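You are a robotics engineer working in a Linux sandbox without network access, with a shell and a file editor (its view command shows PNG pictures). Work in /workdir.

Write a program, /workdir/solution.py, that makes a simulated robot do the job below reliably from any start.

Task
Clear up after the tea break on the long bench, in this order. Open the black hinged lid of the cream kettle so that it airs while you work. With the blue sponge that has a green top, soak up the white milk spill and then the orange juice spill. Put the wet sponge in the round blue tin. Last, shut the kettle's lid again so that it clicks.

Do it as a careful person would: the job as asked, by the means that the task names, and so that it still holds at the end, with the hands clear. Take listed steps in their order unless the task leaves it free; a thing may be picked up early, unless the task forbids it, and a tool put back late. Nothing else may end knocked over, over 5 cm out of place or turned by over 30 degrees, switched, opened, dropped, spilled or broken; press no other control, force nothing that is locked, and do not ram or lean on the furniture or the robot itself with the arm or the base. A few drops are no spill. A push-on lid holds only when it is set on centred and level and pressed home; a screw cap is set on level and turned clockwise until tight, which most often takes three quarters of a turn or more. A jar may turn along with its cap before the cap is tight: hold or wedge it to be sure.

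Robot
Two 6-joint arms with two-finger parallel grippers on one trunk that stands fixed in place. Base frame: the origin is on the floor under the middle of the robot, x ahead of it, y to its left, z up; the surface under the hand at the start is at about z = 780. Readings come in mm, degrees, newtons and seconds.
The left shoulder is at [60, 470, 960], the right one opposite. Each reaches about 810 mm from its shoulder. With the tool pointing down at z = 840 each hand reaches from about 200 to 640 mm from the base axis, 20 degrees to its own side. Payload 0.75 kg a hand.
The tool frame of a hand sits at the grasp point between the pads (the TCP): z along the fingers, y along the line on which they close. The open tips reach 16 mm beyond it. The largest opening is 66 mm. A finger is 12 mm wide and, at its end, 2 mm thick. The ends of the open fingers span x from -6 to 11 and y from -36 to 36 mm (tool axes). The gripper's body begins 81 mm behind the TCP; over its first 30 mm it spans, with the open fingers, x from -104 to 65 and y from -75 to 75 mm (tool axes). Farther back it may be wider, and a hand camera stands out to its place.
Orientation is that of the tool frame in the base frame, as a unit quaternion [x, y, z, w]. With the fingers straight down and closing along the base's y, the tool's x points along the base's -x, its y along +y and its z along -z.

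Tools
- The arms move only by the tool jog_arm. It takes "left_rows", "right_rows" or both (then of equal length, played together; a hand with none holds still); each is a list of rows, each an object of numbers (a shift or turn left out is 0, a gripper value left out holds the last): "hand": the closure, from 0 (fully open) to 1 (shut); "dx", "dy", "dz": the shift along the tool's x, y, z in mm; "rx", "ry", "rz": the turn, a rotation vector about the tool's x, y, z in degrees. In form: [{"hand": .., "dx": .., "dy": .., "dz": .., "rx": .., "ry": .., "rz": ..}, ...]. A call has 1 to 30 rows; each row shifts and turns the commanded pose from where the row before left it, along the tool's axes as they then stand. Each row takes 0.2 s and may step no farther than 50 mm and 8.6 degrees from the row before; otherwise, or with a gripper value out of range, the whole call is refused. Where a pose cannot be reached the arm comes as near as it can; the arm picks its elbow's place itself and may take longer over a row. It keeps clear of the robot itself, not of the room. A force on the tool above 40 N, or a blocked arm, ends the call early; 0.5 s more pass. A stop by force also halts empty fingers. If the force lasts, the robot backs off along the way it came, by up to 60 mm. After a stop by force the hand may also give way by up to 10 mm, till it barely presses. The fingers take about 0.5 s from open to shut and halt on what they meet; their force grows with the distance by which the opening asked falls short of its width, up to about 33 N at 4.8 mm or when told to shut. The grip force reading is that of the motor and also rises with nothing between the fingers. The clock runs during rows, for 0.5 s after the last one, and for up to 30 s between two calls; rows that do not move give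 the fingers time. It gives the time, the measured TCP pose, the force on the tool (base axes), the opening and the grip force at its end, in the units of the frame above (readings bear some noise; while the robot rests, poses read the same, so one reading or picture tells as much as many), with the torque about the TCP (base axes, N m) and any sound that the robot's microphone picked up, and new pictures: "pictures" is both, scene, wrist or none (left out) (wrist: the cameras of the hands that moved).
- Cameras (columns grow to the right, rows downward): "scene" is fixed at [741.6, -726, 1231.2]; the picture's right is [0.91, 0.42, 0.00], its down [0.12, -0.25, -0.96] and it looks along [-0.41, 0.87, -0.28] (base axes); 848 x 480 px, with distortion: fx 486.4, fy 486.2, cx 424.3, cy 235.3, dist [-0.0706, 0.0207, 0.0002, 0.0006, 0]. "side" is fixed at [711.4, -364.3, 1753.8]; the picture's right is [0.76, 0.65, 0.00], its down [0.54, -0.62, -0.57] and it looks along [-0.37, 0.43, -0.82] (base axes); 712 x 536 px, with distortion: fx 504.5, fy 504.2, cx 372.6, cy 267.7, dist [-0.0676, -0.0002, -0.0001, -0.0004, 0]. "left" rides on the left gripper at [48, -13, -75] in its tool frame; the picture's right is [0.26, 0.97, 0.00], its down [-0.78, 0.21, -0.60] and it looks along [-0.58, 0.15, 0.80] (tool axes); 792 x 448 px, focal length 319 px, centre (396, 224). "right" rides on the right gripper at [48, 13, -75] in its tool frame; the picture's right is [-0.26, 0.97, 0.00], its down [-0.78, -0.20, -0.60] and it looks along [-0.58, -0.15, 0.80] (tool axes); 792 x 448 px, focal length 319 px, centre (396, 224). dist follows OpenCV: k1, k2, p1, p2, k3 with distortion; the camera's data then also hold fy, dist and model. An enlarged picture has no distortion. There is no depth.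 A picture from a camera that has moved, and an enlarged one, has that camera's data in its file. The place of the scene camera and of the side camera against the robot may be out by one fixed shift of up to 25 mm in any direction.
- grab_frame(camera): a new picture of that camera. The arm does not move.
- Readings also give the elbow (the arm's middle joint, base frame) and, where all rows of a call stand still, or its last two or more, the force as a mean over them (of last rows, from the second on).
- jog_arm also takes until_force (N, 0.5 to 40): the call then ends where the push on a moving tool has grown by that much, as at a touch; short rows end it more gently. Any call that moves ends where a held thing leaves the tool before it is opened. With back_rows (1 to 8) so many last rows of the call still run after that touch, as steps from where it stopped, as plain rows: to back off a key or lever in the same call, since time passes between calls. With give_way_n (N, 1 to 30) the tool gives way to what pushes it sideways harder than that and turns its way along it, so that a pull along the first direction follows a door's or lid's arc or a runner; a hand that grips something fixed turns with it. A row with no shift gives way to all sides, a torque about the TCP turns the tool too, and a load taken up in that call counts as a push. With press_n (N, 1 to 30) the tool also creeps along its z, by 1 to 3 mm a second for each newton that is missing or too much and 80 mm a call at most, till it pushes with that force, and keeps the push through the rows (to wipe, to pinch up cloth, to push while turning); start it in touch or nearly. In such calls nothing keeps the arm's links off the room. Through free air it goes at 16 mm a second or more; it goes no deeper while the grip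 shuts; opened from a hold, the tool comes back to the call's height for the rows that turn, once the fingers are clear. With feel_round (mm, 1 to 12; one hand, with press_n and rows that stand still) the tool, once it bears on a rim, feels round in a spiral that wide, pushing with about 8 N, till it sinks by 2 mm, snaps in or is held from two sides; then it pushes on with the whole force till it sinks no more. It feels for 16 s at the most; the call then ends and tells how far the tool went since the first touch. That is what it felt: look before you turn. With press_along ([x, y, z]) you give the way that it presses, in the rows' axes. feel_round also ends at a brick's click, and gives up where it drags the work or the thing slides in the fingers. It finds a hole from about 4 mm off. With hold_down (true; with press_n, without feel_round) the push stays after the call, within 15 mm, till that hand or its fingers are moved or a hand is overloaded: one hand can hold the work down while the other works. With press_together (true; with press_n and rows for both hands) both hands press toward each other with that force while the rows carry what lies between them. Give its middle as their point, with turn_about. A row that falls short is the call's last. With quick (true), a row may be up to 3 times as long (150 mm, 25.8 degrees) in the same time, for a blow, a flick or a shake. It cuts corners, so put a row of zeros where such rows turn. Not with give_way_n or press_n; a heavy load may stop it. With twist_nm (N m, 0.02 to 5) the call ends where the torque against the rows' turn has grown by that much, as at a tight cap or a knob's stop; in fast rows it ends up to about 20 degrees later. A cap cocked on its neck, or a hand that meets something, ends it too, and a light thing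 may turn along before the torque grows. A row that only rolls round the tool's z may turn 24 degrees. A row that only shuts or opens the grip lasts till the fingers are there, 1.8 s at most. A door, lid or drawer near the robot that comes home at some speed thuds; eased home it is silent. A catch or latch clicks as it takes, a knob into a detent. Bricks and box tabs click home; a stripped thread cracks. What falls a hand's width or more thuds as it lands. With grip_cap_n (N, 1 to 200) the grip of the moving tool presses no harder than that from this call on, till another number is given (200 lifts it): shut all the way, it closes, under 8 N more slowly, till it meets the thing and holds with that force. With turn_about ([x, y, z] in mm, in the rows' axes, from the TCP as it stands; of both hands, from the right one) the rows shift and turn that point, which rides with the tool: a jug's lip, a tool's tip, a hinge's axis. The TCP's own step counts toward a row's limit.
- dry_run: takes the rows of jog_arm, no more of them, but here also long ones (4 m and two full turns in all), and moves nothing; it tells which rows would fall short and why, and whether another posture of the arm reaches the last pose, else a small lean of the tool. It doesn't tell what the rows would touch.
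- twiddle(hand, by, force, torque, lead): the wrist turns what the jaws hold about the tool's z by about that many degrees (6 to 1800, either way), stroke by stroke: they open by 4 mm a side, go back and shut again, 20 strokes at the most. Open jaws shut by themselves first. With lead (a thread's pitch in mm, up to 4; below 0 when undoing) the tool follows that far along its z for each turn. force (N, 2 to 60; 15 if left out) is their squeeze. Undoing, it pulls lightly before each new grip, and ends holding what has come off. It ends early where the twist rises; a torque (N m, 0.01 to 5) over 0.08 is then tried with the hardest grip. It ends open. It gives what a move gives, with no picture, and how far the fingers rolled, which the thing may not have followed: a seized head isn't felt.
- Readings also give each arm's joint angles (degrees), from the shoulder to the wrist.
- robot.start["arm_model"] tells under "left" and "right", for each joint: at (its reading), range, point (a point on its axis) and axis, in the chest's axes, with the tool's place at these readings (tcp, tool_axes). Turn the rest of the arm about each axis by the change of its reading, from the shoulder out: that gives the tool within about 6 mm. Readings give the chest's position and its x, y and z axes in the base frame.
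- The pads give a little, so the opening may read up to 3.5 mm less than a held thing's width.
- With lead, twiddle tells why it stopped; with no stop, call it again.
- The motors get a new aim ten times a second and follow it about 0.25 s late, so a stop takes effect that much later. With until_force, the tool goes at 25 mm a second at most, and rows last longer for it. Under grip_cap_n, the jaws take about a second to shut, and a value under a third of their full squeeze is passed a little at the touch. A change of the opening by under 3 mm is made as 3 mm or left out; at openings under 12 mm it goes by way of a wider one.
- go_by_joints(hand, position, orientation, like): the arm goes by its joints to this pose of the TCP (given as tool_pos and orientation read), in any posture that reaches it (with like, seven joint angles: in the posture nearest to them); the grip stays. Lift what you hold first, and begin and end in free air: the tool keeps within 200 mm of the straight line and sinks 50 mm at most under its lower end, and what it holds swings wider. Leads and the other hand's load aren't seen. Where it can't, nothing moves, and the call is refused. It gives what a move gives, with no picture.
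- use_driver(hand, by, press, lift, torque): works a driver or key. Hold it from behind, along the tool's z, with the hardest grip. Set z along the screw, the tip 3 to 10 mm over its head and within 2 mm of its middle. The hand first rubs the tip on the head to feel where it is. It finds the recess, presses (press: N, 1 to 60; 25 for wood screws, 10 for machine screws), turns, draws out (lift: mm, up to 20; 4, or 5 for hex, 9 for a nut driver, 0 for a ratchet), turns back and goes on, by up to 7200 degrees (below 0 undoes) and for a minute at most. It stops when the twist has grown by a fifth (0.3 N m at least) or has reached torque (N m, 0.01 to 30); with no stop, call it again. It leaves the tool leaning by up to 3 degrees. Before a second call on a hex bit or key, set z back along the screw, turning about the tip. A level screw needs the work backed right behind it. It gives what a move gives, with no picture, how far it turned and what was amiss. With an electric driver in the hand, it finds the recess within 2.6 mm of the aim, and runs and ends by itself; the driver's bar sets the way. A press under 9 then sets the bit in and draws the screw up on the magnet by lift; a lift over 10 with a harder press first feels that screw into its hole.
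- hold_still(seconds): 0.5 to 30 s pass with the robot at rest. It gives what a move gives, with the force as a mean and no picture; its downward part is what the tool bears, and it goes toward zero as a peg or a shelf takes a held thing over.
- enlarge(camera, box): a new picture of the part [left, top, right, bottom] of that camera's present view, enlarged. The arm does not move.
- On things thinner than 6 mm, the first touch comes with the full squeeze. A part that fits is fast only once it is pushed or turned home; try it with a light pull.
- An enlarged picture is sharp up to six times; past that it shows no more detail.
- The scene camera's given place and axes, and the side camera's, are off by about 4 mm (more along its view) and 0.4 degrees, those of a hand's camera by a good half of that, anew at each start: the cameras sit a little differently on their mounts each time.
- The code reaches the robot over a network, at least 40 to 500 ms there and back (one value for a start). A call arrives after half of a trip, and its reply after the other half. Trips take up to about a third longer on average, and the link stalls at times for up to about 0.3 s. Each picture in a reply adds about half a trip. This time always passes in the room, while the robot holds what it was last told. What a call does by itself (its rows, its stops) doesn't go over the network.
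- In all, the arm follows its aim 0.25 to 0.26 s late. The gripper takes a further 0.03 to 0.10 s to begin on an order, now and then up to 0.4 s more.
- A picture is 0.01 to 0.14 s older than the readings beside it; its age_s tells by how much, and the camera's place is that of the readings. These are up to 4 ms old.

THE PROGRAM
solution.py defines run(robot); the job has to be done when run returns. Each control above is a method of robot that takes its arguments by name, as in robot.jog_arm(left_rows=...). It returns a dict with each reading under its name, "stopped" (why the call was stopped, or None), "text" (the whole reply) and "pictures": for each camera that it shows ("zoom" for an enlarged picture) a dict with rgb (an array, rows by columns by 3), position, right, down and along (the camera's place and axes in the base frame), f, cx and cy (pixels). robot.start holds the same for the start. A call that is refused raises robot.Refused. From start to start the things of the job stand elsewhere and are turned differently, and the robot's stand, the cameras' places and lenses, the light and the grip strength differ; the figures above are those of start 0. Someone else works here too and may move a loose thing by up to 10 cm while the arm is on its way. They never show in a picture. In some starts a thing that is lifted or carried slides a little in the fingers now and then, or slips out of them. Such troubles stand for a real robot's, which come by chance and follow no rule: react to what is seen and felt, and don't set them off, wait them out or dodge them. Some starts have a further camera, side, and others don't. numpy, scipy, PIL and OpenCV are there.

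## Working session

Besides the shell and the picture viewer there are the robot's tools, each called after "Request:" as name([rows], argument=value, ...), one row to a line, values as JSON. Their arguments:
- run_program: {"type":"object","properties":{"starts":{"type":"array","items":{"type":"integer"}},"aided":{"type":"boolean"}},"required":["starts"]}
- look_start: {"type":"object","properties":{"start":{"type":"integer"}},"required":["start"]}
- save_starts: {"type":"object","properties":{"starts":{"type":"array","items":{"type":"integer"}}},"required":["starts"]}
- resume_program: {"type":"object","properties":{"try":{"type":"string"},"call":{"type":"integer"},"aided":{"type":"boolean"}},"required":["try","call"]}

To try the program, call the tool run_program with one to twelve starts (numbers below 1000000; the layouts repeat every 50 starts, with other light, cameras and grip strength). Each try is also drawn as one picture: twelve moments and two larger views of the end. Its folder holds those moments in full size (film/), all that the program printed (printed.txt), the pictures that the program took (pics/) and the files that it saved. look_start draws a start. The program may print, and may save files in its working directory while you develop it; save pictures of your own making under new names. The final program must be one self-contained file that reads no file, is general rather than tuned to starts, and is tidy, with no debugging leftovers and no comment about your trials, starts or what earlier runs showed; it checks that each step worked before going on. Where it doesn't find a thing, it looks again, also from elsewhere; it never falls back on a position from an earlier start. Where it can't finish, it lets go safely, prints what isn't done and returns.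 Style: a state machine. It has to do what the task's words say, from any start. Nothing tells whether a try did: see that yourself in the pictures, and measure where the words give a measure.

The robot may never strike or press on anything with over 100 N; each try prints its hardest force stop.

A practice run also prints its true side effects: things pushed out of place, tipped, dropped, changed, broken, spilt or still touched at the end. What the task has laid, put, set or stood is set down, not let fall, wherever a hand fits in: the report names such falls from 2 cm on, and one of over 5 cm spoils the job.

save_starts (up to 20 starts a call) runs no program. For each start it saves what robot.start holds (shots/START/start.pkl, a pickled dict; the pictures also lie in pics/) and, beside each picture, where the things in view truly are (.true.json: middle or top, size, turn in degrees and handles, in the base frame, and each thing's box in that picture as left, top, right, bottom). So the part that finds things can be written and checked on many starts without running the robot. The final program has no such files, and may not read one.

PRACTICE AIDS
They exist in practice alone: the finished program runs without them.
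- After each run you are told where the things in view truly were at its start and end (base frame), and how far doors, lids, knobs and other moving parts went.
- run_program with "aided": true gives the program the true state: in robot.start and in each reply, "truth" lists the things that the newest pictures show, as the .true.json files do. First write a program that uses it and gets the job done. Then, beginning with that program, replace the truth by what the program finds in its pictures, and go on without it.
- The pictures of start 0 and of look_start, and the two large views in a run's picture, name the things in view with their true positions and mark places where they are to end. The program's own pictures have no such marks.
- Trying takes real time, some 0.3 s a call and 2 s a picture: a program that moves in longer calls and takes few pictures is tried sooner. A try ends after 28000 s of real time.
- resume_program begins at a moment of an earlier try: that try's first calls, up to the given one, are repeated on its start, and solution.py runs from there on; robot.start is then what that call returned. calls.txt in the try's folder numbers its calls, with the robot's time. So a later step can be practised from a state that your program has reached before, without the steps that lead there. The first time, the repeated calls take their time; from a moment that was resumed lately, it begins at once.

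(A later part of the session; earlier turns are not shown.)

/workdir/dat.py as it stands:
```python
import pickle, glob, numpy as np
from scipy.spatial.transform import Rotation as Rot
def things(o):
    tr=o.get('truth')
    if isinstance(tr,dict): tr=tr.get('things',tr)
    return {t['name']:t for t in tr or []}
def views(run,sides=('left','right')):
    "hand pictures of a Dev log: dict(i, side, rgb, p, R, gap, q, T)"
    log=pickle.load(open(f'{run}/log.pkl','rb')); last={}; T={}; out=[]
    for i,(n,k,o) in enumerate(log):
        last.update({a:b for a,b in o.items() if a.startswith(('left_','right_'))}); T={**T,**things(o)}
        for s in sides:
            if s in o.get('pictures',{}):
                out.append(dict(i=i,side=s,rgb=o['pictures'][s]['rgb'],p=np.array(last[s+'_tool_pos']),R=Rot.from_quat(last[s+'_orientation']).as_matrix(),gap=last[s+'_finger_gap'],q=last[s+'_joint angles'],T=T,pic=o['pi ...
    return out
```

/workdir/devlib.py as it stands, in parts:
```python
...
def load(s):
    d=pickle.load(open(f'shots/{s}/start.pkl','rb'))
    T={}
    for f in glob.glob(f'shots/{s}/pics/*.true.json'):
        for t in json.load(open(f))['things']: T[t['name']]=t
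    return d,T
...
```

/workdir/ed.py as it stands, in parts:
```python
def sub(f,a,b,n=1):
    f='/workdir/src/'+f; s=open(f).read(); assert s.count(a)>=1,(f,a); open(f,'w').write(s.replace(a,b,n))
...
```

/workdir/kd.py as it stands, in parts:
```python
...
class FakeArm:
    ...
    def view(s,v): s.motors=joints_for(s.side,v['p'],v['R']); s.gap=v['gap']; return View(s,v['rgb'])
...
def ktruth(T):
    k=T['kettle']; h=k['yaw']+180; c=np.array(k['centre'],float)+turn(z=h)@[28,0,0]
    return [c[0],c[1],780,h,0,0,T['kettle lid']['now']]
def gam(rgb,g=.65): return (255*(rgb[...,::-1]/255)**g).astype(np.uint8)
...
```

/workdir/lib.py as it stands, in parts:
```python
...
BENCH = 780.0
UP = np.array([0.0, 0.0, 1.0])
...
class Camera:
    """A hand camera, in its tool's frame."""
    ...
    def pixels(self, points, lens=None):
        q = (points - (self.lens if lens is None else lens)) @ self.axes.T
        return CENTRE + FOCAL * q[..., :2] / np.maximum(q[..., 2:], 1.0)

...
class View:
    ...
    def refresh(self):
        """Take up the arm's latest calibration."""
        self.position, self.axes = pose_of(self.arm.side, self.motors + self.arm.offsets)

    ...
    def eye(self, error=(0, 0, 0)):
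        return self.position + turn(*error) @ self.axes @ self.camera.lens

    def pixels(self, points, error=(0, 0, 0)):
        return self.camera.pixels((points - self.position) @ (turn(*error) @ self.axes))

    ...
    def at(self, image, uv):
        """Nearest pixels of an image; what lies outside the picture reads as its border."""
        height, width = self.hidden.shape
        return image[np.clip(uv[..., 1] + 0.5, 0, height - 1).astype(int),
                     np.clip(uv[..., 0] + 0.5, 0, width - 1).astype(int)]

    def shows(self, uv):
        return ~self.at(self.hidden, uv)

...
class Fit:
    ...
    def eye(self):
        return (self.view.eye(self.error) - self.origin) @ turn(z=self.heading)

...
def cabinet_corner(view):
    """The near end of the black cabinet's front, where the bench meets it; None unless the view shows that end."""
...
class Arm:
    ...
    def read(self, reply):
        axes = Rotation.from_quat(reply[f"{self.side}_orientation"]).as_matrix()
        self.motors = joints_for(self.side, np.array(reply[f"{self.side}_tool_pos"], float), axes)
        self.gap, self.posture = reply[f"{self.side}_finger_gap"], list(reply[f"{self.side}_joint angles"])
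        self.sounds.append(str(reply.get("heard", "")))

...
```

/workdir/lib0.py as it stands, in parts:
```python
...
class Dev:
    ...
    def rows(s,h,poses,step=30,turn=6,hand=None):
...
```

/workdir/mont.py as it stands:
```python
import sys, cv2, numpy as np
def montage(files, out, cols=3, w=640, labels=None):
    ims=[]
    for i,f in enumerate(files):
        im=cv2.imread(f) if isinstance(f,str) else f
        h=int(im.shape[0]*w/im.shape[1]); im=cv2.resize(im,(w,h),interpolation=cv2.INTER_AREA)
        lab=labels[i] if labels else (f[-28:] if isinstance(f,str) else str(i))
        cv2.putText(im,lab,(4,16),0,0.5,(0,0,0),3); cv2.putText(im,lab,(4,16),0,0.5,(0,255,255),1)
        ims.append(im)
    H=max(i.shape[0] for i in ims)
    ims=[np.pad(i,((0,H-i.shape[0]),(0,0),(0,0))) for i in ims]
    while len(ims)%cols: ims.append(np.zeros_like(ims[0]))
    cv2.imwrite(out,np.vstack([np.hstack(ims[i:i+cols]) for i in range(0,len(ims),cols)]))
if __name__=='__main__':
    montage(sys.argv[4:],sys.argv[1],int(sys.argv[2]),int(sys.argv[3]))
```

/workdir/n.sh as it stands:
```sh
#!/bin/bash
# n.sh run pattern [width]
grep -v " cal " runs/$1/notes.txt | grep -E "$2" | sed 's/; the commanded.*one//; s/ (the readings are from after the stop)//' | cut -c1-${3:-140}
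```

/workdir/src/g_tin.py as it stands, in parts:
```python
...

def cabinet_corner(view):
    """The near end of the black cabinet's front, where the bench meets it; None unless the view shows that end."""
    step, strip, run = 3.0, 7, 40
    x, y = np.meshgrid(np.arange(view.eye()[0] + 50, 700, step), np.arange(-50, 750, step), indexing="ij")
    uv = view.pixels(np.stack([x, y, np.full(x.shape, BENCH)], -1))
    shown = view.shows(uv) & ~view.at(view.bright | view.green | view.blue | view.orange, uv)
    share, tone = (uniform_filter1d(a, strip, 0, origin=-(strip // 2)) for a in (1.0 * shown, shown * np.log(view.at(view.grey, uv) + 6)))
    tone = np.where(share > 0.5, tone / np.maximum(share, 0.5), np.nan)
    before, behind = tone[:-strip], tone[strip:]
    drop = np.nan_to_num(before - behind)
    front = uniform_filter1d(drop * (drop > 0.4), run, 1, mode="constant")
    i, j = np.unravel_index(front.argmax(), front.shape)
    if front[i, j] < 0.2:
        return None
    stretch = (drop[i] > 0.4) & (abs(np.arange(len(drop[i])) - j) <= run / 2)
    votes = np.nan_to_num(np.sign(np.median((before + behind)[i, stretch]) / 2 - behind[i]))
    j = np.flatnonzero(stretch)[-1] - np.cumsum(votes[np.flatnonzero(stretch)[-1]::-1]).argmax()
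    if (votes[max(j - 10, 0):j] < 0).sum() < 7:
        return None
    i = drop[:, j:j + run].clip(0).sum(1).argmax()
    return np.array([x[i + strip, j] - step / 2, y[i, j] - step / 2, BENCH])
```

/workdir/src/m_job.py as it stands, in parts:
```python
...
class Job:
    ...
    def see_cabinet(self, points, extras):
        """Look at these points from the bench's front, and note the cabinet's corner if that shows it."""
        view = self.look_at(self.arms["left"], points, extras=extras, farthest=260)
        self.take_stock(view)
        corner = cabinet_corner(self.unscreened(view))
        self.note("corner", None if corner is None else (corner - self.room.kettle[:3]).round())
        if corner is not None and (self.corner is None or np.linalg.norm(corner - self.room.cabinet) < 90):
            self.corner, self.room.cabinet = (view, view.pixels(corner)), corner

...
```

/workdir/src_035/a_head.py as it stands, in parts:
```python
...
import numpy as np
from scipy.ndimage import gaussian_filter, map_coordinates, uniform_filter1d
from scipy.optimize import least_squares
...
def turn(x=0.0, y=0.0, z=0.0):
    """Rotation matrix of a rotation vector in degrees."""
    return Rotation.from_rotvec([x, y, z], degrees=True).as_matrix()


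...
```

```bash
cd /workdir && export OMP_NUM_THREADS=1 && cat > t50.py <<'EOF'
from kd import *
import time,sys
S=pickle.load(open('cab.pkl','rb'))
class FA(FakeArm):
    def __init__(s,side,lens): s.side=side; s.camera=Camera(side); s.camera.lens=lens; s.offsets=np.zeros(6)

def corner2(view):
    x, y = np.meshgrid(np.arange(view.eye()[0] + 30, 700, 4.0), np.arange(-50, 750, 4.0))
    corners = np.c_[x.ravel(), y.ravel(), np.full(x.size, BENCH)]
    tone = np.where(view.hidden | view.bright | view.green | view.blue | view.orange, np.nan, np.log(view.grey + 6))
    ahead, left = np.eye(3)[:2]

    def darkening(corners, along, outward, inward):
        line = corners[:, None] + np.outer(np.arange(8, 130, 12), along)
        drops = np.hstack([view.at(tone, view.pixels(line + by * outward)) - view.at(tone, view.pixels(line + by * inward)) for by in (3, 8)])
        return np.nansum(np.clip(drops, -0.7, 0.7), 1) / np.maximum(np.isfinite(drops).sum(1), 12)

    foot = darkening(corners, left, -ahead, UP)
    up, side = darkening(corners, UP, -left, left), darkening(corners, ahead, -left, UP)
    end = np.maximum(up, side)
    score = np.minimum(foot, end) + 0.3 * (foot + end)
    i = score.argmax()
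    return corners[i], foot[i], up[i], side[i], score[i]
ims=[]; rows=[]
for v in S:
    arm=FA(v['side'],v['lens']); view=arm.view(v); arm.offsets=v['offsets']; view.refresh()
    t=time.time(); c,f,u,s,sc=corner2(view); t=time.time()-t
    true=v['ref']+[93,545,0]; old=cabinet_corner(view); vis=view.shows(view.pixels(true+np.array([[0,0,0],[0,60,0],[0,0,60]])))
    rows.append((sc,v['run'][5:],v['i'],v['got'],(c-true)[:2],f,u,s,vis*1,None if old is None else (old-true)[:2].round()))
    im=gam(v['rgb'],.6).copy()
    for d,col in (([0,120,0],(0,0,255)),([0,0,120],(0,255,255))): cv2.polylines(im,[np.int32(view.pixels(np.array([c,c+d])))],False,col,1)
    cv2.putText(im,f"{v['run'][5:]} {v['i']} {sc:.2f}",(8,24),0,.8,(0,0,255),2); ims.append((sc,np.linalg.norm((c-true)[:2]),im))
for r in sorted(rows,key=lambda r:-r[0]): print('%.2f'%r[0],r[1][:3]+r[1][9:],*r[2:5],'%.2f %.2f %.2f'%r[5:8],*r[8:])
print(t); pickle.dump(ims,open('/tmp/ims.pkl','wb'))
EOF
time python t50.py
```

```text
1.12 038100 31 s [ 0.7 -3. ] 0.70 0.70 0.24 [1 1 1] [-5. -4.]
1.12 03650 36 kts [-10.9   3.8] 0.70 0.70 0.04 [1 1 1] [-13.  -2.]
1.12 038119 36 ts [ -2.4 -13.2] 0.70 0.70 0.31 [1 1 1] [ -3. -12.]
1.12 038128 36 ts [ 9.  -2.1] 0.70 0.70 0.01 [1 1 1] [ 8. -7.]
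1.12 03664 34 ks [-3.   6.4] 0.70 0.70 0.03 [1 1 1] [-4.  3.]
1.12 03550 34 ks [5.4 0.1] 0.70 0.70 0.01 [1 1 1] [ 4. -5.]
1.11 03564 29 t [4.  4.1] 0.70 0.70 0.03 [1 1 1] [2. 1.]
1.11 03664 29 t [ 5.2 -2.1] 0.70 0.70 0.06 [1 1 1] [ 1. -4.]
1.11 038128 34 kts [ 7.5 14.6] 0.69 0.70 0.01 [1 1 1] [8. 8.]
1.11 0313 3 kts [ -6.7 -11.5] 0.69 0.70 0.09 [1 1 1] [ -7. -12.]
1.11 038121 37 ks [-11.7   4.1] 0.69 0.70 0.04 [1 1 1] [-13.  -0.]
1.11 0324 32 ts [-0.7 -3.2] 0.69 0.70 0.09 [1 1 1] [-2. -7.]
1.11 03571 37 s [ 7.5 -4. ] 0.69 0.70 0.10 [1 1 1] [ 6. -8.]
1.11 03580 31 ts [21.5 14.6] 0.70 0.69 -0.01 [1 1 1] [18.  2.]
1.10 03216 37 ts [ 4.9 -4.7] 0.69 0.70 0.21 [1 1 1] [ 1. -7.]
1.10 0324 30 kts [-12.7  44.2] 0.70 0.69 0.03 [1 1 1] [-15.  39.]
1.10 02914 42 kts [ 3.  -3.8] 0.69 0.70 0.02 [1 1 1] [ 1. -7.]
1.10 03588 33 kts [20.1 50.4] 0.68 0.70 0.00 [1 1 1] [18. 40.]
1.10 038121 41 ks [-11.3  10.1] 0.68 0.70 0.04 [1 1 1] [-14.   7.]
1.10 03566 36 ts [ 1.9 -5.3] 0.68 0.70 0.52 [1 1 1] [-3. -4.]
1.09 03880 31 ts [16.3 12.7] 0.69 0.68 -0.02 [1 1 1] [16.  2.]
1.09 03571 35 kts [-20.1   2.1] 0.68 0.70 0.08 [1 1 1] [-23.   1.]
1.09 03550 41 ts [ 5.6 -1.8] 0.68 0.70 0.10 [1 1 1] [ 2. -1.]
1.09 02914 34 kts [-9.3 62.4] 0.68 0.69 -0.00 [1 1 1] [-12.  54.]
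1.09 03688 31 kts [24.6 51.1] 0.68 0.69 0.02 [1 1 1] [22. 45.]
1.09 03578 32 s [-11.1 -12. ] 0.68 0.70 0.06 [1 1 1] [-13. -14.]
1.09 0326 32 kts [10.3 64. ] 0.69 0.68 0.01 [1 1 1] [ 7. 60.]
1.09 03220 31 kts [-23.5   3.4] 0.67 0.70 0.36 [1 1 1] [-26.   5.]
1.08 03880 30 ts [22.3 10.5] 0.70 0.67 -0.00 [1 1 1] [21. -3.]
1.08 03556 32 s [50.5  0. ] 0.68 0.68 0.13 [1 1 1] [48.  2.]
1.08 038139 34 s [16.9 12. ] 0.67 0.69 0.13 [1 1 1] [13. 13.]
1.08 03678 57 ts [9.6 6.3] 0.67 0.70 0.14 [1 1 1] [7. 4.]
1.07 03650 38 s [27.6 -2. ] 0.68 0.67 0.31 [1 1 1] [23. -2.]
1.07 03564 34 ks [-5.1 10.3] 0.66 0.70 0.01 [1 1 1] [-6.  4.]
1.07 02914 36 s [-15.8   0. ] 0.66 0.70 0.35 [1 1 1] None
1.07 02914 38 kts [5.  5.2] 0.66 0.70 0.01 [1 1 1] [ 4. -1.]
1.06 03216 32 s [9.2 4. ] 0.66 0.69 0.13 [1 1 1] [4. 6.]
1.06 03680 30 ts [13.1 16.5] 0.69 0.66 -0.01 [1 1 1] [10.  6.]
1.06 038100 29 kts [ 3.5 -3.5] 0.66 0.69 0.08 [1 1 1] [ 0. -4.]
1.06 038120 37 ts [-11.6 -12. ] 0.66 0.69 0.25 [1 1 1] [-14. -10.]
1.06 0313 2 kts [ -4.6 -11.2] 0.65 0.70 0.04 [1 1 1] [ -9. -13.]
1.05 0321 36 ts [16.3  0.4] 0.65 0.69 0.07 [1 1 1] [14.  3.]
1.05 03671 35 s [4.5 4. ] 0.65 0.70 0.58 [1 1 1] [-1.  2.]
1.05 0319 6 s [ 1.3 -6. ] 0.65 0.70 0.06 [1 1 1] [-7. -6.]
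1.05 03556 36 s [46.7 -4. ] 0.65 0.68 0.13 [1 1 1] [42. -1.]
1.05 03580 35 ts [23.8 11.9] 0.65 0.69 0.01 [1 1 1] [22.  2.]
1.05 03688 30 kts [24.  52.2] 0.64 0.70 0.02 [1 1 1] [22. 46.]
1.04 03671 31 s [5.5 0. ] 0.64 0.70 0.54 [1 1 1] [-3.  2.]
1.04 038136 34 kts [-31.   18.9] 0.64 0.68 -0.02 [1 1 1] None
1.04 038133 32 ks [ -0.9 -10.4] 0.69 0.64 0.07 [1 1 1] [-4. -8.]
1.04 03578 37 kts [22.8 -8.8] 0.64 0.70 0.07 [1 1 1] [17. -9.]
1.03 03678 50 ks [ 3.2 21. ] 0.64 0.68 0.07 [1 1 1] [-4. 17.]
1.03 03134 3 kts [-34.2  -5.5] 0.63 0.70 0.49 [1 1 1] [-39.  -3.]
1.03 03215 37 ts [19.1 -0.8] 0.64 0.67 0.47 [1 1 1] [14. -2.]
1.03 03680 31 ts [25.6  6.6] 0.64 0.66 0.00 [1 1 1] [25. -3.]
1.03 038136 30 s [19.2 12. ] 0.63 0.68 0.67 [1 1 1] None
1.02 02922 35 s [ 6.6 22. ] 0.64 0.65 0.09 [1 1 1] [-1. 29.]
1.02 03588 46 s [  9.2 -11. ] 0.62 0.70 0.10 [1 1 1] [  7. -13.]
1.02 0328 41 s [-7.1 14. ] 0.62 0.70 0.12 [1 1 1] [255. 393.]
1.02 03219 37 s [17.6 22. ] 0.62 0.69 0.14 [1 1 1] [13. 23.]
1.01 038133 36 kts [-8.9 -9.2] 0.63 0.65 0.06 [1 1 1] [-8. -9.]
1.01 038119 31 s [11.4 31. ] 0.67 0.63 0.07 [1 1 1] [ 8. 36.]
1.01 03220 32 kts [-16.7   4.4] 0.61 0.70 0.31 [1 1 1] [-20.   4.]
1.01 03219 35 kts [-31.4   6.9] 0.64 0.63 0.02 [1 1 1] [-37.   4.]
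1.01 038135 30 kts [22.1 -9.1] 0.62 0.66 0.05 [1 1 1] [ 21. -10.]
1.00 0325 42 s [ 7.5 -5. ] 0.62 0.66 0.16 [1 1 1] [ 2. -7.]
1.00 0321 30 s [-13.4 -16. ] 0.61 0.70 0.16 [1 1 1] [-17. -20.]
1.00 03561 37 s [-36.2   6. ] 0.64 0.62 0.11 [1 1 1] [-40.   3.]
1.00 038115 36 s [-2.5 15. ] 0.65 0.62 0.11 [1 1 1] [-10.  20.]
1.00 038115 32  [-3.9 11. ] 0.61 0.68 0.55 [1 1 1] [-10.  12.]
0.99 03131 6 ts [-15.4   0.2] 0.60 0.70 0.09 [1 1 1] [-17.  -3.]
0.99 038139 29 s [19.8 12. ] 0.60 0.47 0.69 [1 1 1] [17. 10.]
0.99 03125 8 s [-3.4 -7. ] 0.60 0.69 0.18 [1 1 1] [-8. -8.]
0.98 03136 2 kts [-23.2  -4.7] 0.59 0.69 0.04 [1 1 1] None
0.98 0326 36 s [ 48.2 -14. ] 0.60 0.66 0.14 [1 1 1] [ 45. -12.]
0.97 03210 39 ts [-18.8 -10.5] 0.60 0.63 0.04 [1 1 1] [-23. -17.]
0.97 03136 6 s [17.8 15. ] 0.59 0.69 0.04 [1 1 1] None
0.97 02936 37 kts [-47.1 137.2] 0.61 0.61 0.01 [1 1 1] None
0.97 0328 36 ks [-24.8  29.4] 0.58 0.70 0.03 [1 1 1] [-29.  23.]
0.97 03215 30 s [-7.4  8. ] 0.58 0.70 0.30 [1 1 1] [-10.  10.]
0.96 038135 32 s [-4.  1.] 0.58 0.68 0.10 [1 1 1] [-10.   2.]
0.96 03125 2 ts [ 29.8 -19. ] 0.58 0.67 0.04 [1 1 1] [ 26. -24.]
0.95 03561 32 ts [-37.9  -2.6] 0.58 0.69 0.03 [1 1 1] [-40. -10.]
0.95 02922 30 kt [29.8  4.4] 0.57 0.70 0.21 [1 1 1] [25.  3.]
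0.95 03210 34 kt [-36.1  40.4] 0.57 0.68 0.01 [1 1 1] [-39.  34.]
0.95 03211 29 k [-36.6  11.3] 0.57 0.70 0.04 [1 1 1] [-42.  10.]
0.95 03136 3 kts [-22.4  -9.7] 0.58 0.63 0.05 [1 1 1] None
0.95 03551 36 ts [41.9  4.7] 0.57 0.69 0.15 [1 1 1] [37.  1.]
0.94 03131 2 s [-0.  3.] 0.57 0.69 0.07 [1 1 1] [ 0. -0.]
0.94 03134 2 ts [-24.5  -9.8] 0.57 0.70 0.34 [1 1 1] [-30. -11.]
0.94 02936 32 s [ 6. 21.] 0.56 0.70 0.45 [1 1 1] None
0.93 03136 5 s [18.1 15. ] 0.55 0.69 0.03 [1 1 1] None
0.93 03551 31  [ -7.1 -21. ] 0.55 0.69 0.53 [1 1 1] [-16. -22.]
0.91 038136 32 kts [-31.    3.6] 0.56 0.61 0.08 [1 1 1] None
0.90 03211 38 s [-44.8   2. ] 0.53 0.68 0.28 [1 1 1] [-50.  -0.]
0.89 02936 36 kts [-61.3 152.3] 0.55 0.59 -0.00 [1 1 1] None
0.88 03211 31 s [-44.3  22. ] 0.54 0.60 0.09 [1 1 1] [-50.  30.]
0.85 0326 34 s [ 39.2 -14. ] 0.54 0.53 0.06 [1 1 1] [ 40. -27.]
0.85 02914 32 kts [  7.5 -30. ] 0.56 0.52 -0.01 [1 1 1] None
0.83 03118 2  [ -7. -57.] 0.50 0.61 0.09 [1 1 1] [-15. -64.]
0.82 03566 31 t [ 0.1 -3.5] 0.50 0.57 0.16 [1 1 1] [-4.  1.]
0.81 03137 4 kts [-103.   -10.5] 0.47 0.64 0.05 [1 1 1] None
0.79 03237 33 kts [-113.7   40.8] 0.45 0.67 0.08 [1 1 1] None
0.78 038120 32 s [30.6 17. ] 0.59 0.46 0.14 [1 1 1] [28. 22.]
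0.75 03137 10 s [-7.1 11. ] 0.42 0.68 0.47 [1 1 1] None
0.75 038137 31 s [-63.3  15. ] 0.44 0.58 0.12 [1 1 1] [224. 344.]
0.74 03118 6 s [ -6.4 -73. ] 0.44 0.57 0.11 [1 1 1] [-14. -66.]
0.71 03137 2 s [-28.7  15. ] 0.42 0.55 -0.03 [1 1 1] None
0.69 03237 29 kts [-107.1   42.8] 0.38 0.65 0.05 [1 1 1] None
0.68 038136 36 s [  7.9 -24. ] 0.56 0.39 0.07 [1 1 1] None
0.68 02937 31 ts [-81. -29.] 0.37 0.66 0.04 [1 0 0] None
0.66 02937 29 kts [-118.4   46.3] 0.37 0.63 -0.02 [1 1 1] None
0.65 0325 36 kt [5.4 0.8] 0.34 0.70 0.06 [1 0 1] [-2.  4.]
0.61 03137 6  [  5. -77.] 0.49 0.35 -0.02 [1 1 1] [   0. -102.]
0.59 0319 2 ts [13.2 -7.4] 0.35 0.45 0.10 [1 0 1] [9. 0.]
0.59 038137 36 s [ 7.6 35. ] 0.35 0.45 -0.01 [1 1 1] None
0.54 03215 35 ts [17.4 17.7] 0.55 -0.03 0.29 [1 1 1] [9. 0.]
0.48 038115 34 ts [12.1 20.5] 0.26 -0.04 0.49 [1 1 1] [-1.  1.]
0.39 02936 34 kts [-30.   50.1] 0.20 0.41 0.23 [1 1 1] None
0.38 03211 33 s [232.3 226. ] 0.35 -0.04 0.21 [0 1 0] None
0.33 03550 36 s [ 22.5 316. ] 0.69 0.09 -0.02 [0 0 0] None
0.17 03125 4 s [ -33.1 -123. ] 0.09 0.20 0.04 [0 0 0] None
0.4758589267730713
real	1m6.579s
user	0m53.073s
sys	0m9.745s
```

```bash
cd /workdir && cat > t51.py <<'EOF'
import pickle,cv2,numpy as np,sys
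ims=[cv2.resize(im,(528,299),interpolation=cv2.INTER_AREA) for sc,e,im in pickle.load(open('/tmp/ims.pkl','rb')) if e>float(sys.argv[1])][:18]
while len(ims)%3: ims.append(ims[0]*0)
cv2.imwrite('v/a.png',np.vstack([np.hstack(ims[k:k+3]) for k in range(0,len(ims),3)]))
EOF
python t51.py 60
```

```text
(no output)
```

View /workdir/v/a.png

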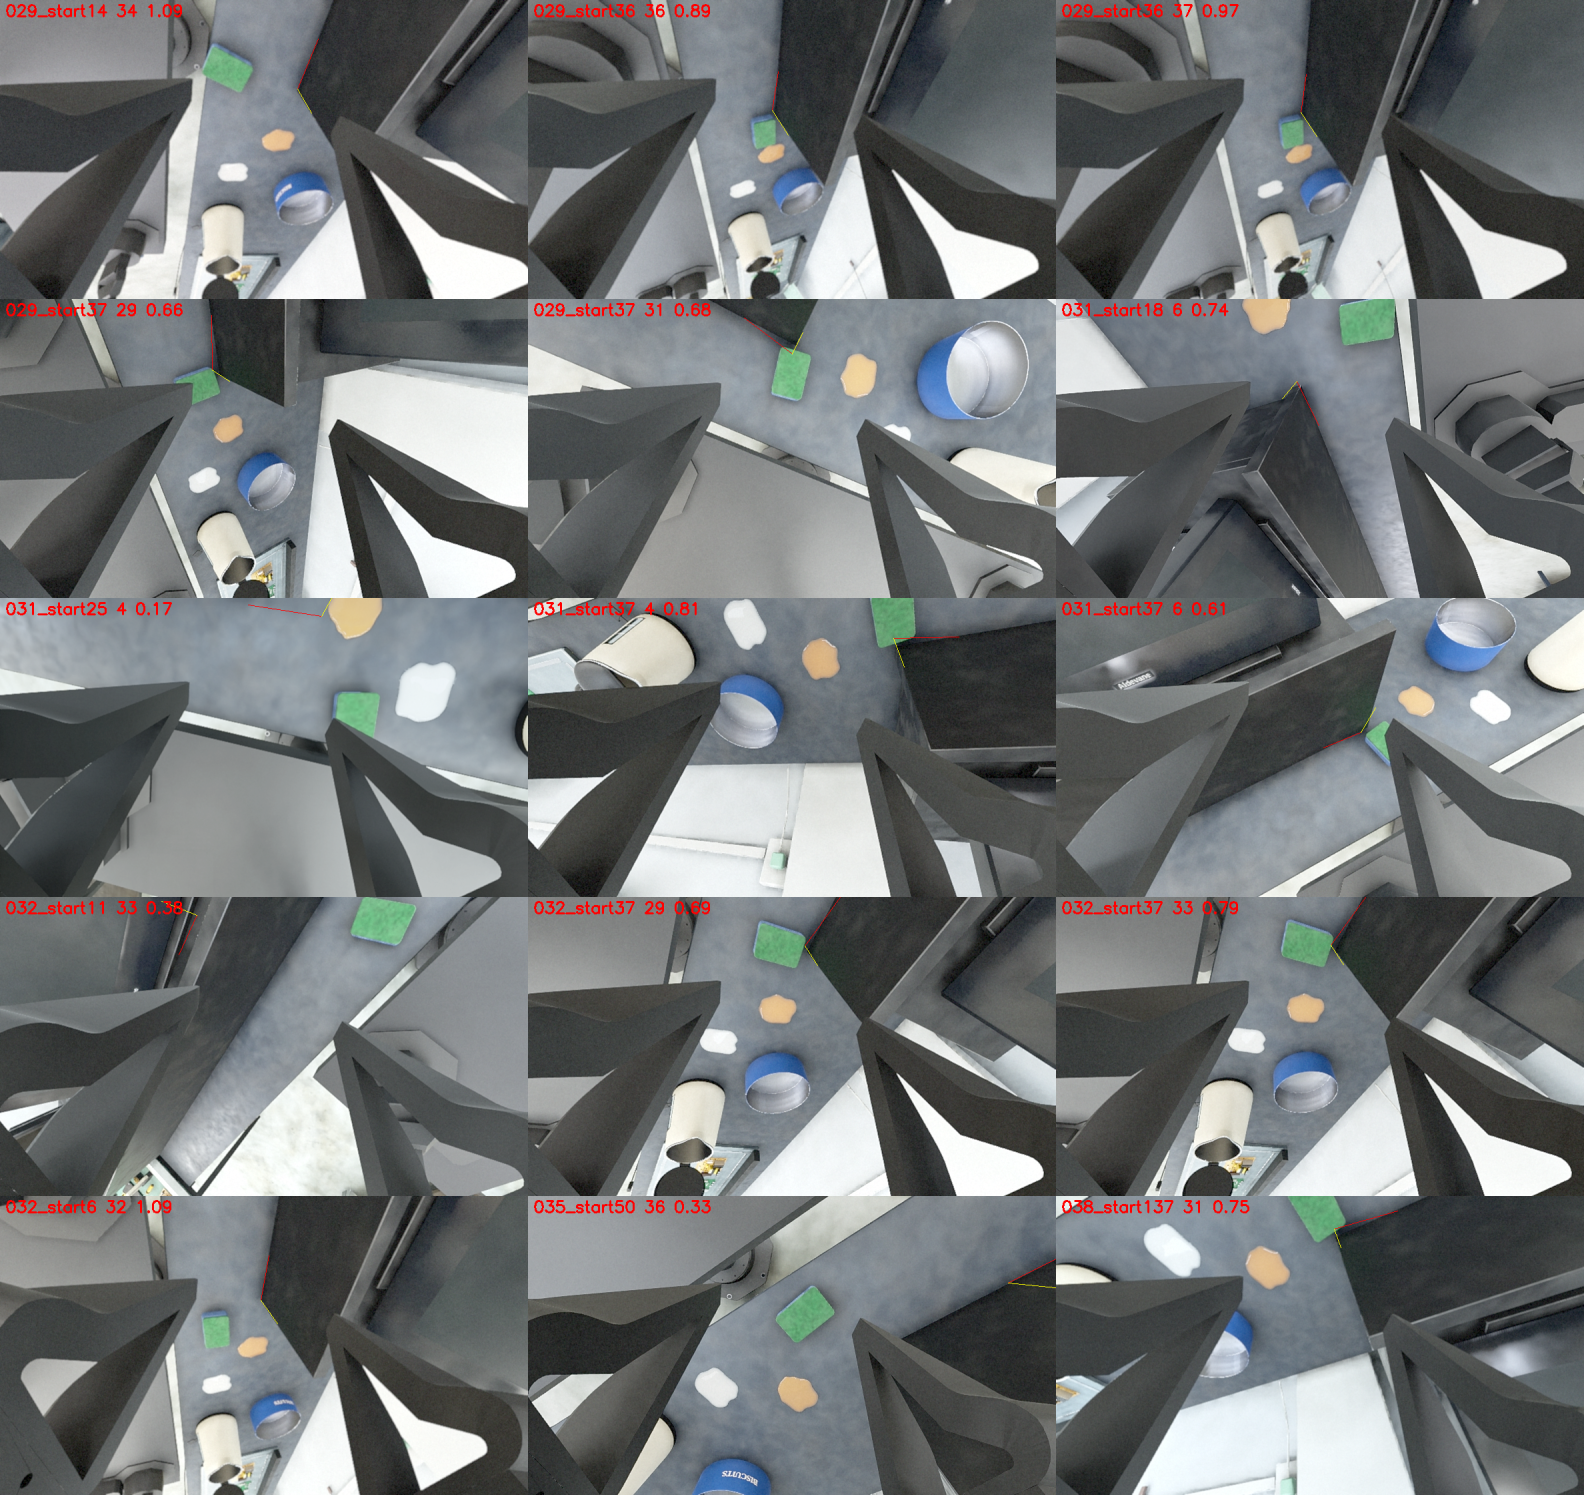

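```bash
cd /workdir && export OMP_NUM_THREADS=1 && cat > t52.py <<'EOF'
from kd import *
S=pickle.load(open('cab.pkl','rb'))
for v in S:
    if v['run'][-2:] in('37','36'):
        T=v['T'];K=np.array(ktruth(T)[:3]); print(v['run'],v['i'],v['got'],'K',K[:2],ktruth(T)[3],'ref',(v['ref']-K)[:2],'off',v['offsets'],'sponge',(np.array(T['sponge']['centre'])-K)[:2],T['sponge']['yaw'],'tin',(np.array(T['biscuit tin']['centre'])-K)[:2],'p',v['p'])
EOF
python t52.py; grep -h "corner\|stock" runs/038_start137/notes.txt runs/038_start136/notes.txt | cut -c1-260
```

```text
[31] 73s stock l {juice: [74, 403]} T None S [-6 530] C None 
[31] 73s corner [322 889 0] 
[34] 82s stock r {juice: [75, 403], milk: [-10, 233]} T [197 162] S [-6 529] C [323 889] 
[36] 88s stock l {juice: [71, 393], milk: [-10, 233]} T [197 162] S [36 521] C [409 843] 
[36] 88s corner [70 532 0] 
[30] 75s stock l {juice: [126, 400]} T None S [92 507] C None 
[30] 75s corner None 
[32] 79s stock l {juice: [103, 399], milk: [-2, 247]} T [217 193] S [82 485] C None 
[32] 79s corner None 
[34] 85s stock l {juice: [94, 388], milk: [-13, 239]} T [206 184] S [69 503] C None 
[34] 85s corner None 
[36] 93s stock l {juice: [94, 388], milk: [-13, 238]} T [208 183] S [63 495] C None 
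[36] 93s corner None Traceback (most recent call last):
  File "/workdir/t52.py", line 5, in <module>
    T=v['T'];K=np.array(ktruth(T)[:3]); print(v['run'],v['i'],v['got'],'K',K[:2],ktruth(T)[3],'ref',(v['ref']-K)[:2],'off',v['offsets'],'sponge',(np.array(T['sponge']['centre'])-K)[:2],T['sponge']['yaw'],'tin',(np.array(T['biscuit tin']['centre'])-K)[:2],'p',v['p'])
                                                                                                                                                                                         ~~~~~~~~~~~^^^^^^^
KeyError: 'yaw'
```

```bash
cd /workdir && export OMP_NUM_THREADS=1 && sed -i "s/T\['sponge'\]\['yaw'\]/T['sponge'].get('yaw')/" t52.py && python t52.py; python - <<'EOF'
import pickle
S=pickle.load(open('/workdir/cab.pkl','rb'))
print([v['T'] for v in S if v['run'].endswith('137')][0])
EOF
```

```text
runs/029_start36 32 s K [ 329.5 -256. ] 93.0 ref [0. 0.] off [-0.   0.3  0.3  0.1  0.1 -0. ] sponge [ 59.5 500. ] None tin [214.5 177. ] p [ 295.8  303.5 1183.4]
runs/029_start36 34 kts K [ 329.5 -256. ] 93.0 ref [ 41.2 -57. ] off [ 0.1  0.1  0.1 -1.5 -1.2 -0.8] sponge [ 59.5 500. ] None tin [214.5 177. ] p [ 276.8  277.9 1217.5]
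runs/029_start36 36 kts K [ 329.5 -256. ] 93.0 ref [  77.3 -155.3] off [ 0.   0.1  0.2 -2.6 -0.1 -2.1] sponge [ 59.5 500. ] None tin [214.5 177. ] p [ 233.7  577.5 1227.3]
runs/029_start36 37 kts K [ 329.5 -256. ] 93.0 ref [  72.6 -144.2] off [ 0.   0.1  0.2 -3.  -0.8 -1.5] sponge [ 59.5 500. ] None tin [214.5 177. ] p [ 233.3  578.  1227. ]
runs/029_start37 29 kts K [ 328.5 -256. ] 93.0 ref [107.8  -5.3] off [-0.   0.2  0.3  4.9 -1.3  1.4] sponge [ 30.5 534. ] None tin [201.5 164. ] p [ 268.4  381.9 1268.5]
runs/029_start37 31 ts K [ 328.5 -256. ] 93.0 ref [67.7 78. ] off [ 0.   0.2  0.3  4.7 -0.1  0.4] sponge [ 30.5 534. ] None tin [201.5 164. ] p [ 246.4  295.8 1171.8]
runs/031_start36 2 kts K [ 330. -254.] 90.0 ref [22.7 23.7] off [ 0.   0.1  0.2 -0.6  0.9  0.1] sponge [ 59. 498.] None tin [214. 175.] p [ 273.8  342.8 1197.3]
runs/031_start36 3 kts K [ 330. -254.] 90.0 ref [25.6 24.7] off [ 0.   0.1  0.2 -0.4  0.9  0.1] sponge [ 59. 498.] None tin [214. 175.] p [ 273.7  342.8 1198. ]
runs/031_start36 5 s K [ 330. -254.] 90.0 ref [0. 0.] off [0.  0.2 0.3 0.3 0.7 0.4] sponge [ 59. 498.] None tin [214. 175.] p [ 265.2  421.7 1234.9]
runs/031_start36 6 s K [ 330. -254.] 90.0 ref [0. 0.] off [0.  0.2 0.3 0.3 0.8 0.4] sponge [ 59. 498.] None tin [214. 175.] p [ 265.2  421.8 1234.7]
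runs/031_start37 2 s K [ 330. -254.] 90.0 ref [0. 0.] off [ 0.2 -0.  -0.1  2.2 -1.8  0.1] sponge [ 29. 532.] None tin [200. 162.] p [ 242.1  400.7 1202.2]
runs/031_start37 4 kts K [ 330. -254.] 90.0 ref [94.9 49.5] off [-0.   0.4  0.4  6.8 -3.7  1. ] sponge [ 29. 532.] None tin [200. 162.] p [ 263.1  196.4 1207.5]
runs/031_start37 6  K [ 330. -254.] 90.0 ref [0. 0.] off [0. 0. 0. 0. 0. 0.] sponge [ 29. 532.] None tin [200. 162.] p [ 277.9  470.5 1219.4]
runs/031_start37 10 s K [ 330. -254.] 90.0 ref [0. 0.] off [ 0.2  0.3  0.3  3.1 -4.6  1.2] sponge [ 29. 532.] None tin [200. 162.] p [ 291.6  330.6 1078.4]
runs/032_start37 29 kts K [ 329. -255.] 92.0 ref [102.5 -14.8] off [-0.   0.2 -0.1  3.  -2.6  0.5] sponge [ 30. 533.] None tin [201. 163.] p [ 282.3  327.6 1197.8]
runs/032_start37 33 kts K [ 329. -255.] 92.0 ref [102.9 -12.8] off [-0.  -0.1 -0.1  3.1 -2.1  0.2] sponge [ 30. 533.] None tin [201. 163.] p [ 282.5  326.5 1199.2]
runs/038_start136 30 s K [ 330.5 -255. ] 91.0 ref [0. 0.] off [ 0.   0.5  0.4  0.3 -1.4  0. ] sponge [ 58.5 499. ] None tin [213.5 176. ] p [ 305.4  281.8 1176.2]
runs/038_start136 32 kts K [ 330.5 -255. ] 91.0 ref [23.4 -3.6] off [ 0.   0.1 -0.  -1.1 -0.5 -0.4] sponge [ 58.5 499. ] None tin [213.5 176. ] p [ 269.2  173.4 1266. ]
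runs/038_start136 34 kts K [ 330.5 -255. ] 91.0 ref [40.4 -6.9] off [ 0.   0.1  0.  -1.2  0.1 -0.2] sponge [ 58.5 499. ] None tin [213.5 176. ] p [ 210.6  421.8 1204. ]
runs/038_start136 36 s K [ 330.5 -255. ] 91.0 ref [0. 0.] off [-0.   0.  -0.  -0.5 -0.1 -0.3] sponge [ 58.5 499. ] None tin [213.5 176. ] p [ 274.2  135.8 1260.5]
runs/038_start137 31 s K [ 330. -254.] 90.0 ref [0. 0.] off [ 0.   0.2  0.3 -0.2 -0.  -0. ] sponge [ 29. 532.] None tin [200. 162.] p [ 303.8  279.2 1173.7]
runs/038_start137 36 s K [ 330. -254.] 90.0 ref [0. 0.] off [0.1 0.5 1.  2.5 0.6 0.9] sponge [ 29. 532.] None tin [200. 162.] p [ 283.   526.7 1211.2]
{'kettle lid': {'name': 'kettle lid', 'centre': [331.0, -304.0, 1036.0], 'handles': [[330.0, -325.0, 1056.0]], 'moves': 'turns', 'axis': [1.0, 0.01, 0.0], 'pivot': [330.0, -312.0, 979.0], 'now': 81.9, 'shut_open': [0.0, 82.0]}, 'sponge': {'name': 'sponge', 'centre': [359.0, 278.0, 796.0], 'corners': [[320.0, 240.0, 783.0], [408.0, 256.0, 797.0], [398.0, 315.0, 783.0], [310.0, 299.0, 783.0]], 'top_z': 812.0}, 'biscuit tin': {'name': 'biscuit tin', 'centre': [530.0, -92.0, 822.0], 'size': [196.0, 196.0, 85.0], 'yaw': 84.0, 'tilt': 0, 'foot_top_z': [780.0, 865.0]}, 'kettle': {'name': 'kettle', 'centre': [330.0, -282.0, 878.0], 'size': [219.0, 156.0, 196.0], 'yaw': -90.0, 'tilt': 0, 'foot_top_z': [780.0, 976.0], 'handles': [[331.0, -376.0, 893.0]]}, 'old television': {'name': 'old television', 'centre': [623.0, 640.0, 1272.0], 'size': [560.0, 235.0, 485.0], 'yaw': -90.0, 'tilt': 0, 'foot_top_z': [1030.0, 1515.0]}, 'kettle switch': {'name': 'kettle switch', 'centre': [234.0, -307.0, 802.0], 'handles': [[229.0, -309.0, 806.0]], 'moves': 'turns', 'axis': [0.51, -0.86, 0.0], 'pivot': [267.0, -287.0, 802.0], 'now': 0.0, 'shut_open': [0.0, 14.0]}, 'yellow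 pot': {'name': 'yellow pot', 'centre': [350.0, -440.0, 830.0], 'size': [76.0, 74.0, 100.0], 'yaw': 180.0, 'tilt': 0, 'foot_top_z': [780.0, 880.0]}}
```

```bash
cd /workdir && export OMP_NUM_THREADS=1 && cat > p4.py <<'EOF'
from ed import *
s=open('src/g_tin.py').read()
s=s[:s.index('def cabinet_corner')]+'''def cabinet_corner(view):
    """Where the foot of the black cabinet's front meets its near end; None unless the view shows both edges."""
    x, y = np.meshgrid(np.arange(view.eye()[0] + 30, 700, 5.0), np.arange(-50, 750, 5.0))
    corners = np.c_[x.ravel(), y.ravel(), np.full(x.size, BENCH)]
    tone = np.where(view.hidden | view.bright | view.green | view.blue | view.orange, np.nan, np.log(view.grey + 6))

    def darkening(along, outward, inward):
        line = corners[:, None] + np.outer(np.arange(8, 130, 12), along)
        drops = np.hstack([view.at(tone, view.pixels(line + by * outward)) - view.at(tone, view.pixels(line + by * inward))
                           for by in (3, 8)])
        return np.nansum(np.clip(drops, -0.7, 0.7), 1) / np.maximum(np.isfinite(drops).sum(1), 12)

    edges = []
    for heading in (-7, 0, 7):
        ahead, left, _ = turn(z=heading).T
        edges.append([darkening(left, -ahead, UP), np.maximum(darkening(UP, -left, left), darkening(ahead, -left, UP))])
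    edges = np.hstack(edges)
    best = (edges.min(0) + 0.3 * edges.sum(0)).argmax()
    return corners[best % len(corners)] if edges[:, best].min() > 0.36 else None
'''
open('src/g_tin.py','w').write(s)
sub('src/a_head.py',', uniform_filter1d','')
sub('src/m_job.py','if corner is not None and (self.corner is None or np.linalg.norm(corner - self.room.cabinet) < 90):','if corner is not None:')
EOF
PYTHONPATH=. python p4.py && grep -n uniform_filter1d src/*; ./build.sh && cat > t53.py <<'EOF'
from kd import *
import time,sys,inspect
S=pickle.load(open('cab.pkl','rb'))
class FA(FakeArm):
    def __init__(s,side,lens): s.side=side; s.camera=Camera(side); s.camera.lens=lens; s.offsets=np.zeros(6)
exec(inspect.getsource(cabinet_corner).replace('if edges[:, best].min() > 0.36 else None',', edges[:, best], best//len(corners)'))
ims=[]; rows=[]
for v in S:
    arm=FA(v['side'],v['lens']); view=arm.view(v); arm.offsets=v['offsets']; view.refresh()
    t=time.time(); c,e,h=cabinet_corner(view); t=time.time()-t
    rows.append((e.min(),v['run'][5:],v['i'],e*100,h,(c-v['ref']-[93,545,0])[:2]))
    im=gam(v['rgb'],.6).copy()
    for d,col in (([0,120,0],(0,0,255)),([0,0,120],(0,255,255))): cv2.polylines(im,[np.int32(view.pixels(np.array([c,c+turn(z=7*h-7)@d])))],False,col,2)
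    cv2.putText(im,f"{v['run'][5:]} {v['i']} {e.min():.2f}",(8,24),0,.8,(0,0,255),2); ims.append((e.min(),im))
for r in sorted(rows,key=lambda r:r[0])[:16]: print('%.2f'%r[0],*r[1:])
print(t)
ims=[cv2.resize(im,(528,299),interpolation=cv2.INTER_AREA) for sc,im in sorted(ims,key=lambda r:r[0])][:15]
cv2.imwrite('v/a.png',np.vstack([np.hstack(ims[k:k+3]) for k in range(0,len(ims),3)]))
EOF
python t53.py
```

```text
0.05 035_start50 36 [69.8  4.8] 1 [ 25.5 130. ]
0.09 031_start25 4 [ 9.2 14. ] 1 [ -32.1 -126. ]
0.19 032_start11 33 [35.1 19. ] 1 [233.3 225. ]
0.23 029_start36 34 [23.3 27.9] 0 [-32.   48.1]
0.29 038_start115 34 [29.  53.3] 1 [14.1 20.5]
0.33 032_start5 36 [32.8 69.4] 0 [1.4 4.8]
0.35 031_start9 2 [35.  40.4] 1 [13.2 -9.4]
0.36 032_start15 35 [40.2 36.2] 0 [ 7.4 -4.3]
0.39 031_start37 6 [43.8 38.7] 1 [  8. -86.]
0.40 038_start136 36 [49.7 40.1] 1 [  6.9 -25. ]
0.44 038_start120 32 [59.8 43.9] 1 [31.6 14. ]
0.45 032_start11 31 [45.5 60.5] 2 [-36.3  25. ]
0.46 035_start66 31 [45.5 54.9] 1 [ 3.1 -2.5]
0.49 031_start18 6 [48.8 52.2] 0 [-14.4 -76. ]
0.51 029_start37 31 [51.1 64.2] 2 [-66. -22.]
0.52 038_start137 36 [51.8 60. ] 2 [24.6 14. ]
0.7282347679138184Traceback (most recent call last):
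  File "/workdir/p4.py", line 24, in <module>
    sub('src/a_head.py',', uniform_filter1d','')
    ~~~^^^^^^^^^^^^^^^^^^^^^^^^^^^^^^^^^^^^^^^^^
  File "/workdir/ed.py", line 2, in sub
    f='/workdir/src/'+f; s=open(f).read(); assert s.count(a)>=1,(f,a); open(f,'w').write(s.replace(a,b,n))
                           ~~~~^^^
FileNotFoundError: [Errno 2] No such file or directory: '/workdir/src/src/a_head.py'
```

```bash
cd /workdir && export OMP_NUM_THREADS=1 && cat > p4.py <<'EOF'
from ed import *
sub('a_head.py',', uniform_filter1d','')
sub('m_job.py','if corner is not None and (self.corner is None or np.linalg.norm(corner - self.room.cabinet) < 90):','if corner is not None:')
sub('g_tin.py','.min() > 0.36','.min() > 0.32')
EOF
PYTHONPATH=. python p4.py; grep -n uniform_filter1d src/*; ./mk.sh d2; ./n.sh 038_start100 . 200 | head -60
```

```text
[7] 18s tip [44 2.2 185.8] 
[9] 27s levered 3 7.00 | lid 4.90 [-1 -1 0] 1
[12] 31s drawn [55 2.2 207.1] 2.36 0.77 | lid 2.90 [-1 -1 0] 1
[21] 54s knob 23.10 | lid 2.80 [0 0 0] 1
[23] 57s trial 0.72 0.58 | lid 18.10 [0 0 0] 1
[24] 62s swung | lid 82.00 [1 -2 0] 2
[29] 74s tinfit [617.3 -162.5 775.6 42.7 0.9 1.9] 0.81 123 
[29] 74s stock l {milk: [-35, 238], juice: [76, 384]} T [235 92] S [-50 491] C None 
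[29] 74s corner [73 541 0] 
[31] 80s tinfit [200 -650 780 0 0 0] 0.00 0 
[31] 80s stock l {milk: [-14, 239], juice: [89, 390]} T [250 102] S [-33 492] C [84 548] 
[31] 80s corner [82 550 0] 
[31] 80s pick left -20 -80.73 -1 40.00 
[34] 87s sponge [325.3 239.2 779.8 -80.9 -0.5 0.3] 0.89 104 [327 237 796] 
[34] 87s pick left -20 -80.85 -1 40.00 
[37] 92s sponge [324.5 239.4 780.8 -81 -0.3 0.4] 0.91 147 [327 237 796] 
[39] 97s sponge [326.2 238.9 781.4 -81 -0.5 -1.6] 0.91 232 [327 237 796] 
[40] 103s down [1 -1.6 1 ] 
[41] 105s gripped 51.80 [-1 0.6 2.4] 
[43] 108s lifted 48.60 
[44] 110s wipe milk [371.7 -14.6 780 ] 72.75 36.72 
[48] 132s wiped 49.00 -2.84 [400 -51 796] 
[53] 148s residue 0 0 48.60 [1.6 -3.1 4.3] 
[54] 150s wipe juice [474.7 136.7 780 ] -128.79 37.50 
[57] 171s wiped 49.00 -1.37 [471 159 796] 
[61] 181s residue 0 0 48.60 [-0.4 0.4 4.5] 
[62] 182s over [341.7 15.4 780 ] 60 
[65] 201s low [342 10 811] 
[66] 202s opened [342 13 796] 
[70] 208s risen 0.77 40615 [342 13 796] 
[72] 210s risen 0.76 30702 [342 13 796] 
[75] 221s pick right 15 68.49 1 40.00 
[78] 231s sponge [343.8 15.6 778.4 68.8 0.2 -0.1] 0.90 111 [342 13 796] 
[78] 231s pick right 0 68.78 1 40.00 
[81] 239s sponge [343.8 15.3 779 68.8 -0.1 -0 ] 0.91 141 [342 13 796] 
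[83] 244s sponge [345.7 14.1 785 69 -1.5 -4.3] 0.85 206 [342 13 796] 
[86] 249s sponge [346.2 13.4 782.5 69.1 -1.5 -3.7] 0.90 204 [342 13 796] 
[87] 255s down [-0.5 0.4 1.4] 
[88] 258s gripped 49.70 [2.1 0.7 1.8] 
[90] 262s lifted 49.30 
[91] 263s tin [631.9 -154.6 780 ] [645 -167 822] 6.15 [41.4 56.6 52.9 -51 56.9 -85.5] 
[94] 281s tinfit [639.2 -172.6 781.4 6.2 -0.5 0.4] 0.39 113 
[95] 283s tinfit [619.8 -151.4 781.4 -40.3 -0.5 2.1] 0.39 114 
[96] 285s tinfit [634.7 -163 782.6 7.9 -0.5 0.5] 0.42 114 
[98] 294s tinfit [644.1 -166.1 777.8 -6.1 -0.4 -0.6] 0.85 93 
[102] 303s low [640.8 -162.6 780 ] miss [1 -0.2 2.1] aim [0.6 1.5 56.4] [-3 -2 52] | lid 69.80 [6 -12 0] 11
[103] 305s opened [657 -158 800] 
[107] 311s risen 0.39 38904 [657 -158 800] | lid 43.40 [7 -12 0] 12
[109] 314s risen 0.44 29398 [657 -158 800] | lid 2.90 [7 -12 0] 12
[110] 316s drawn off [657 -158 800] [636 -171 822] 
[112] 322s tinfit [642.1 -160.4 779.9 13.1 1 -0.4] 0.78 136 
[122] 357s pressed 6 | lid -0.00 [7 -12 0] 12
```

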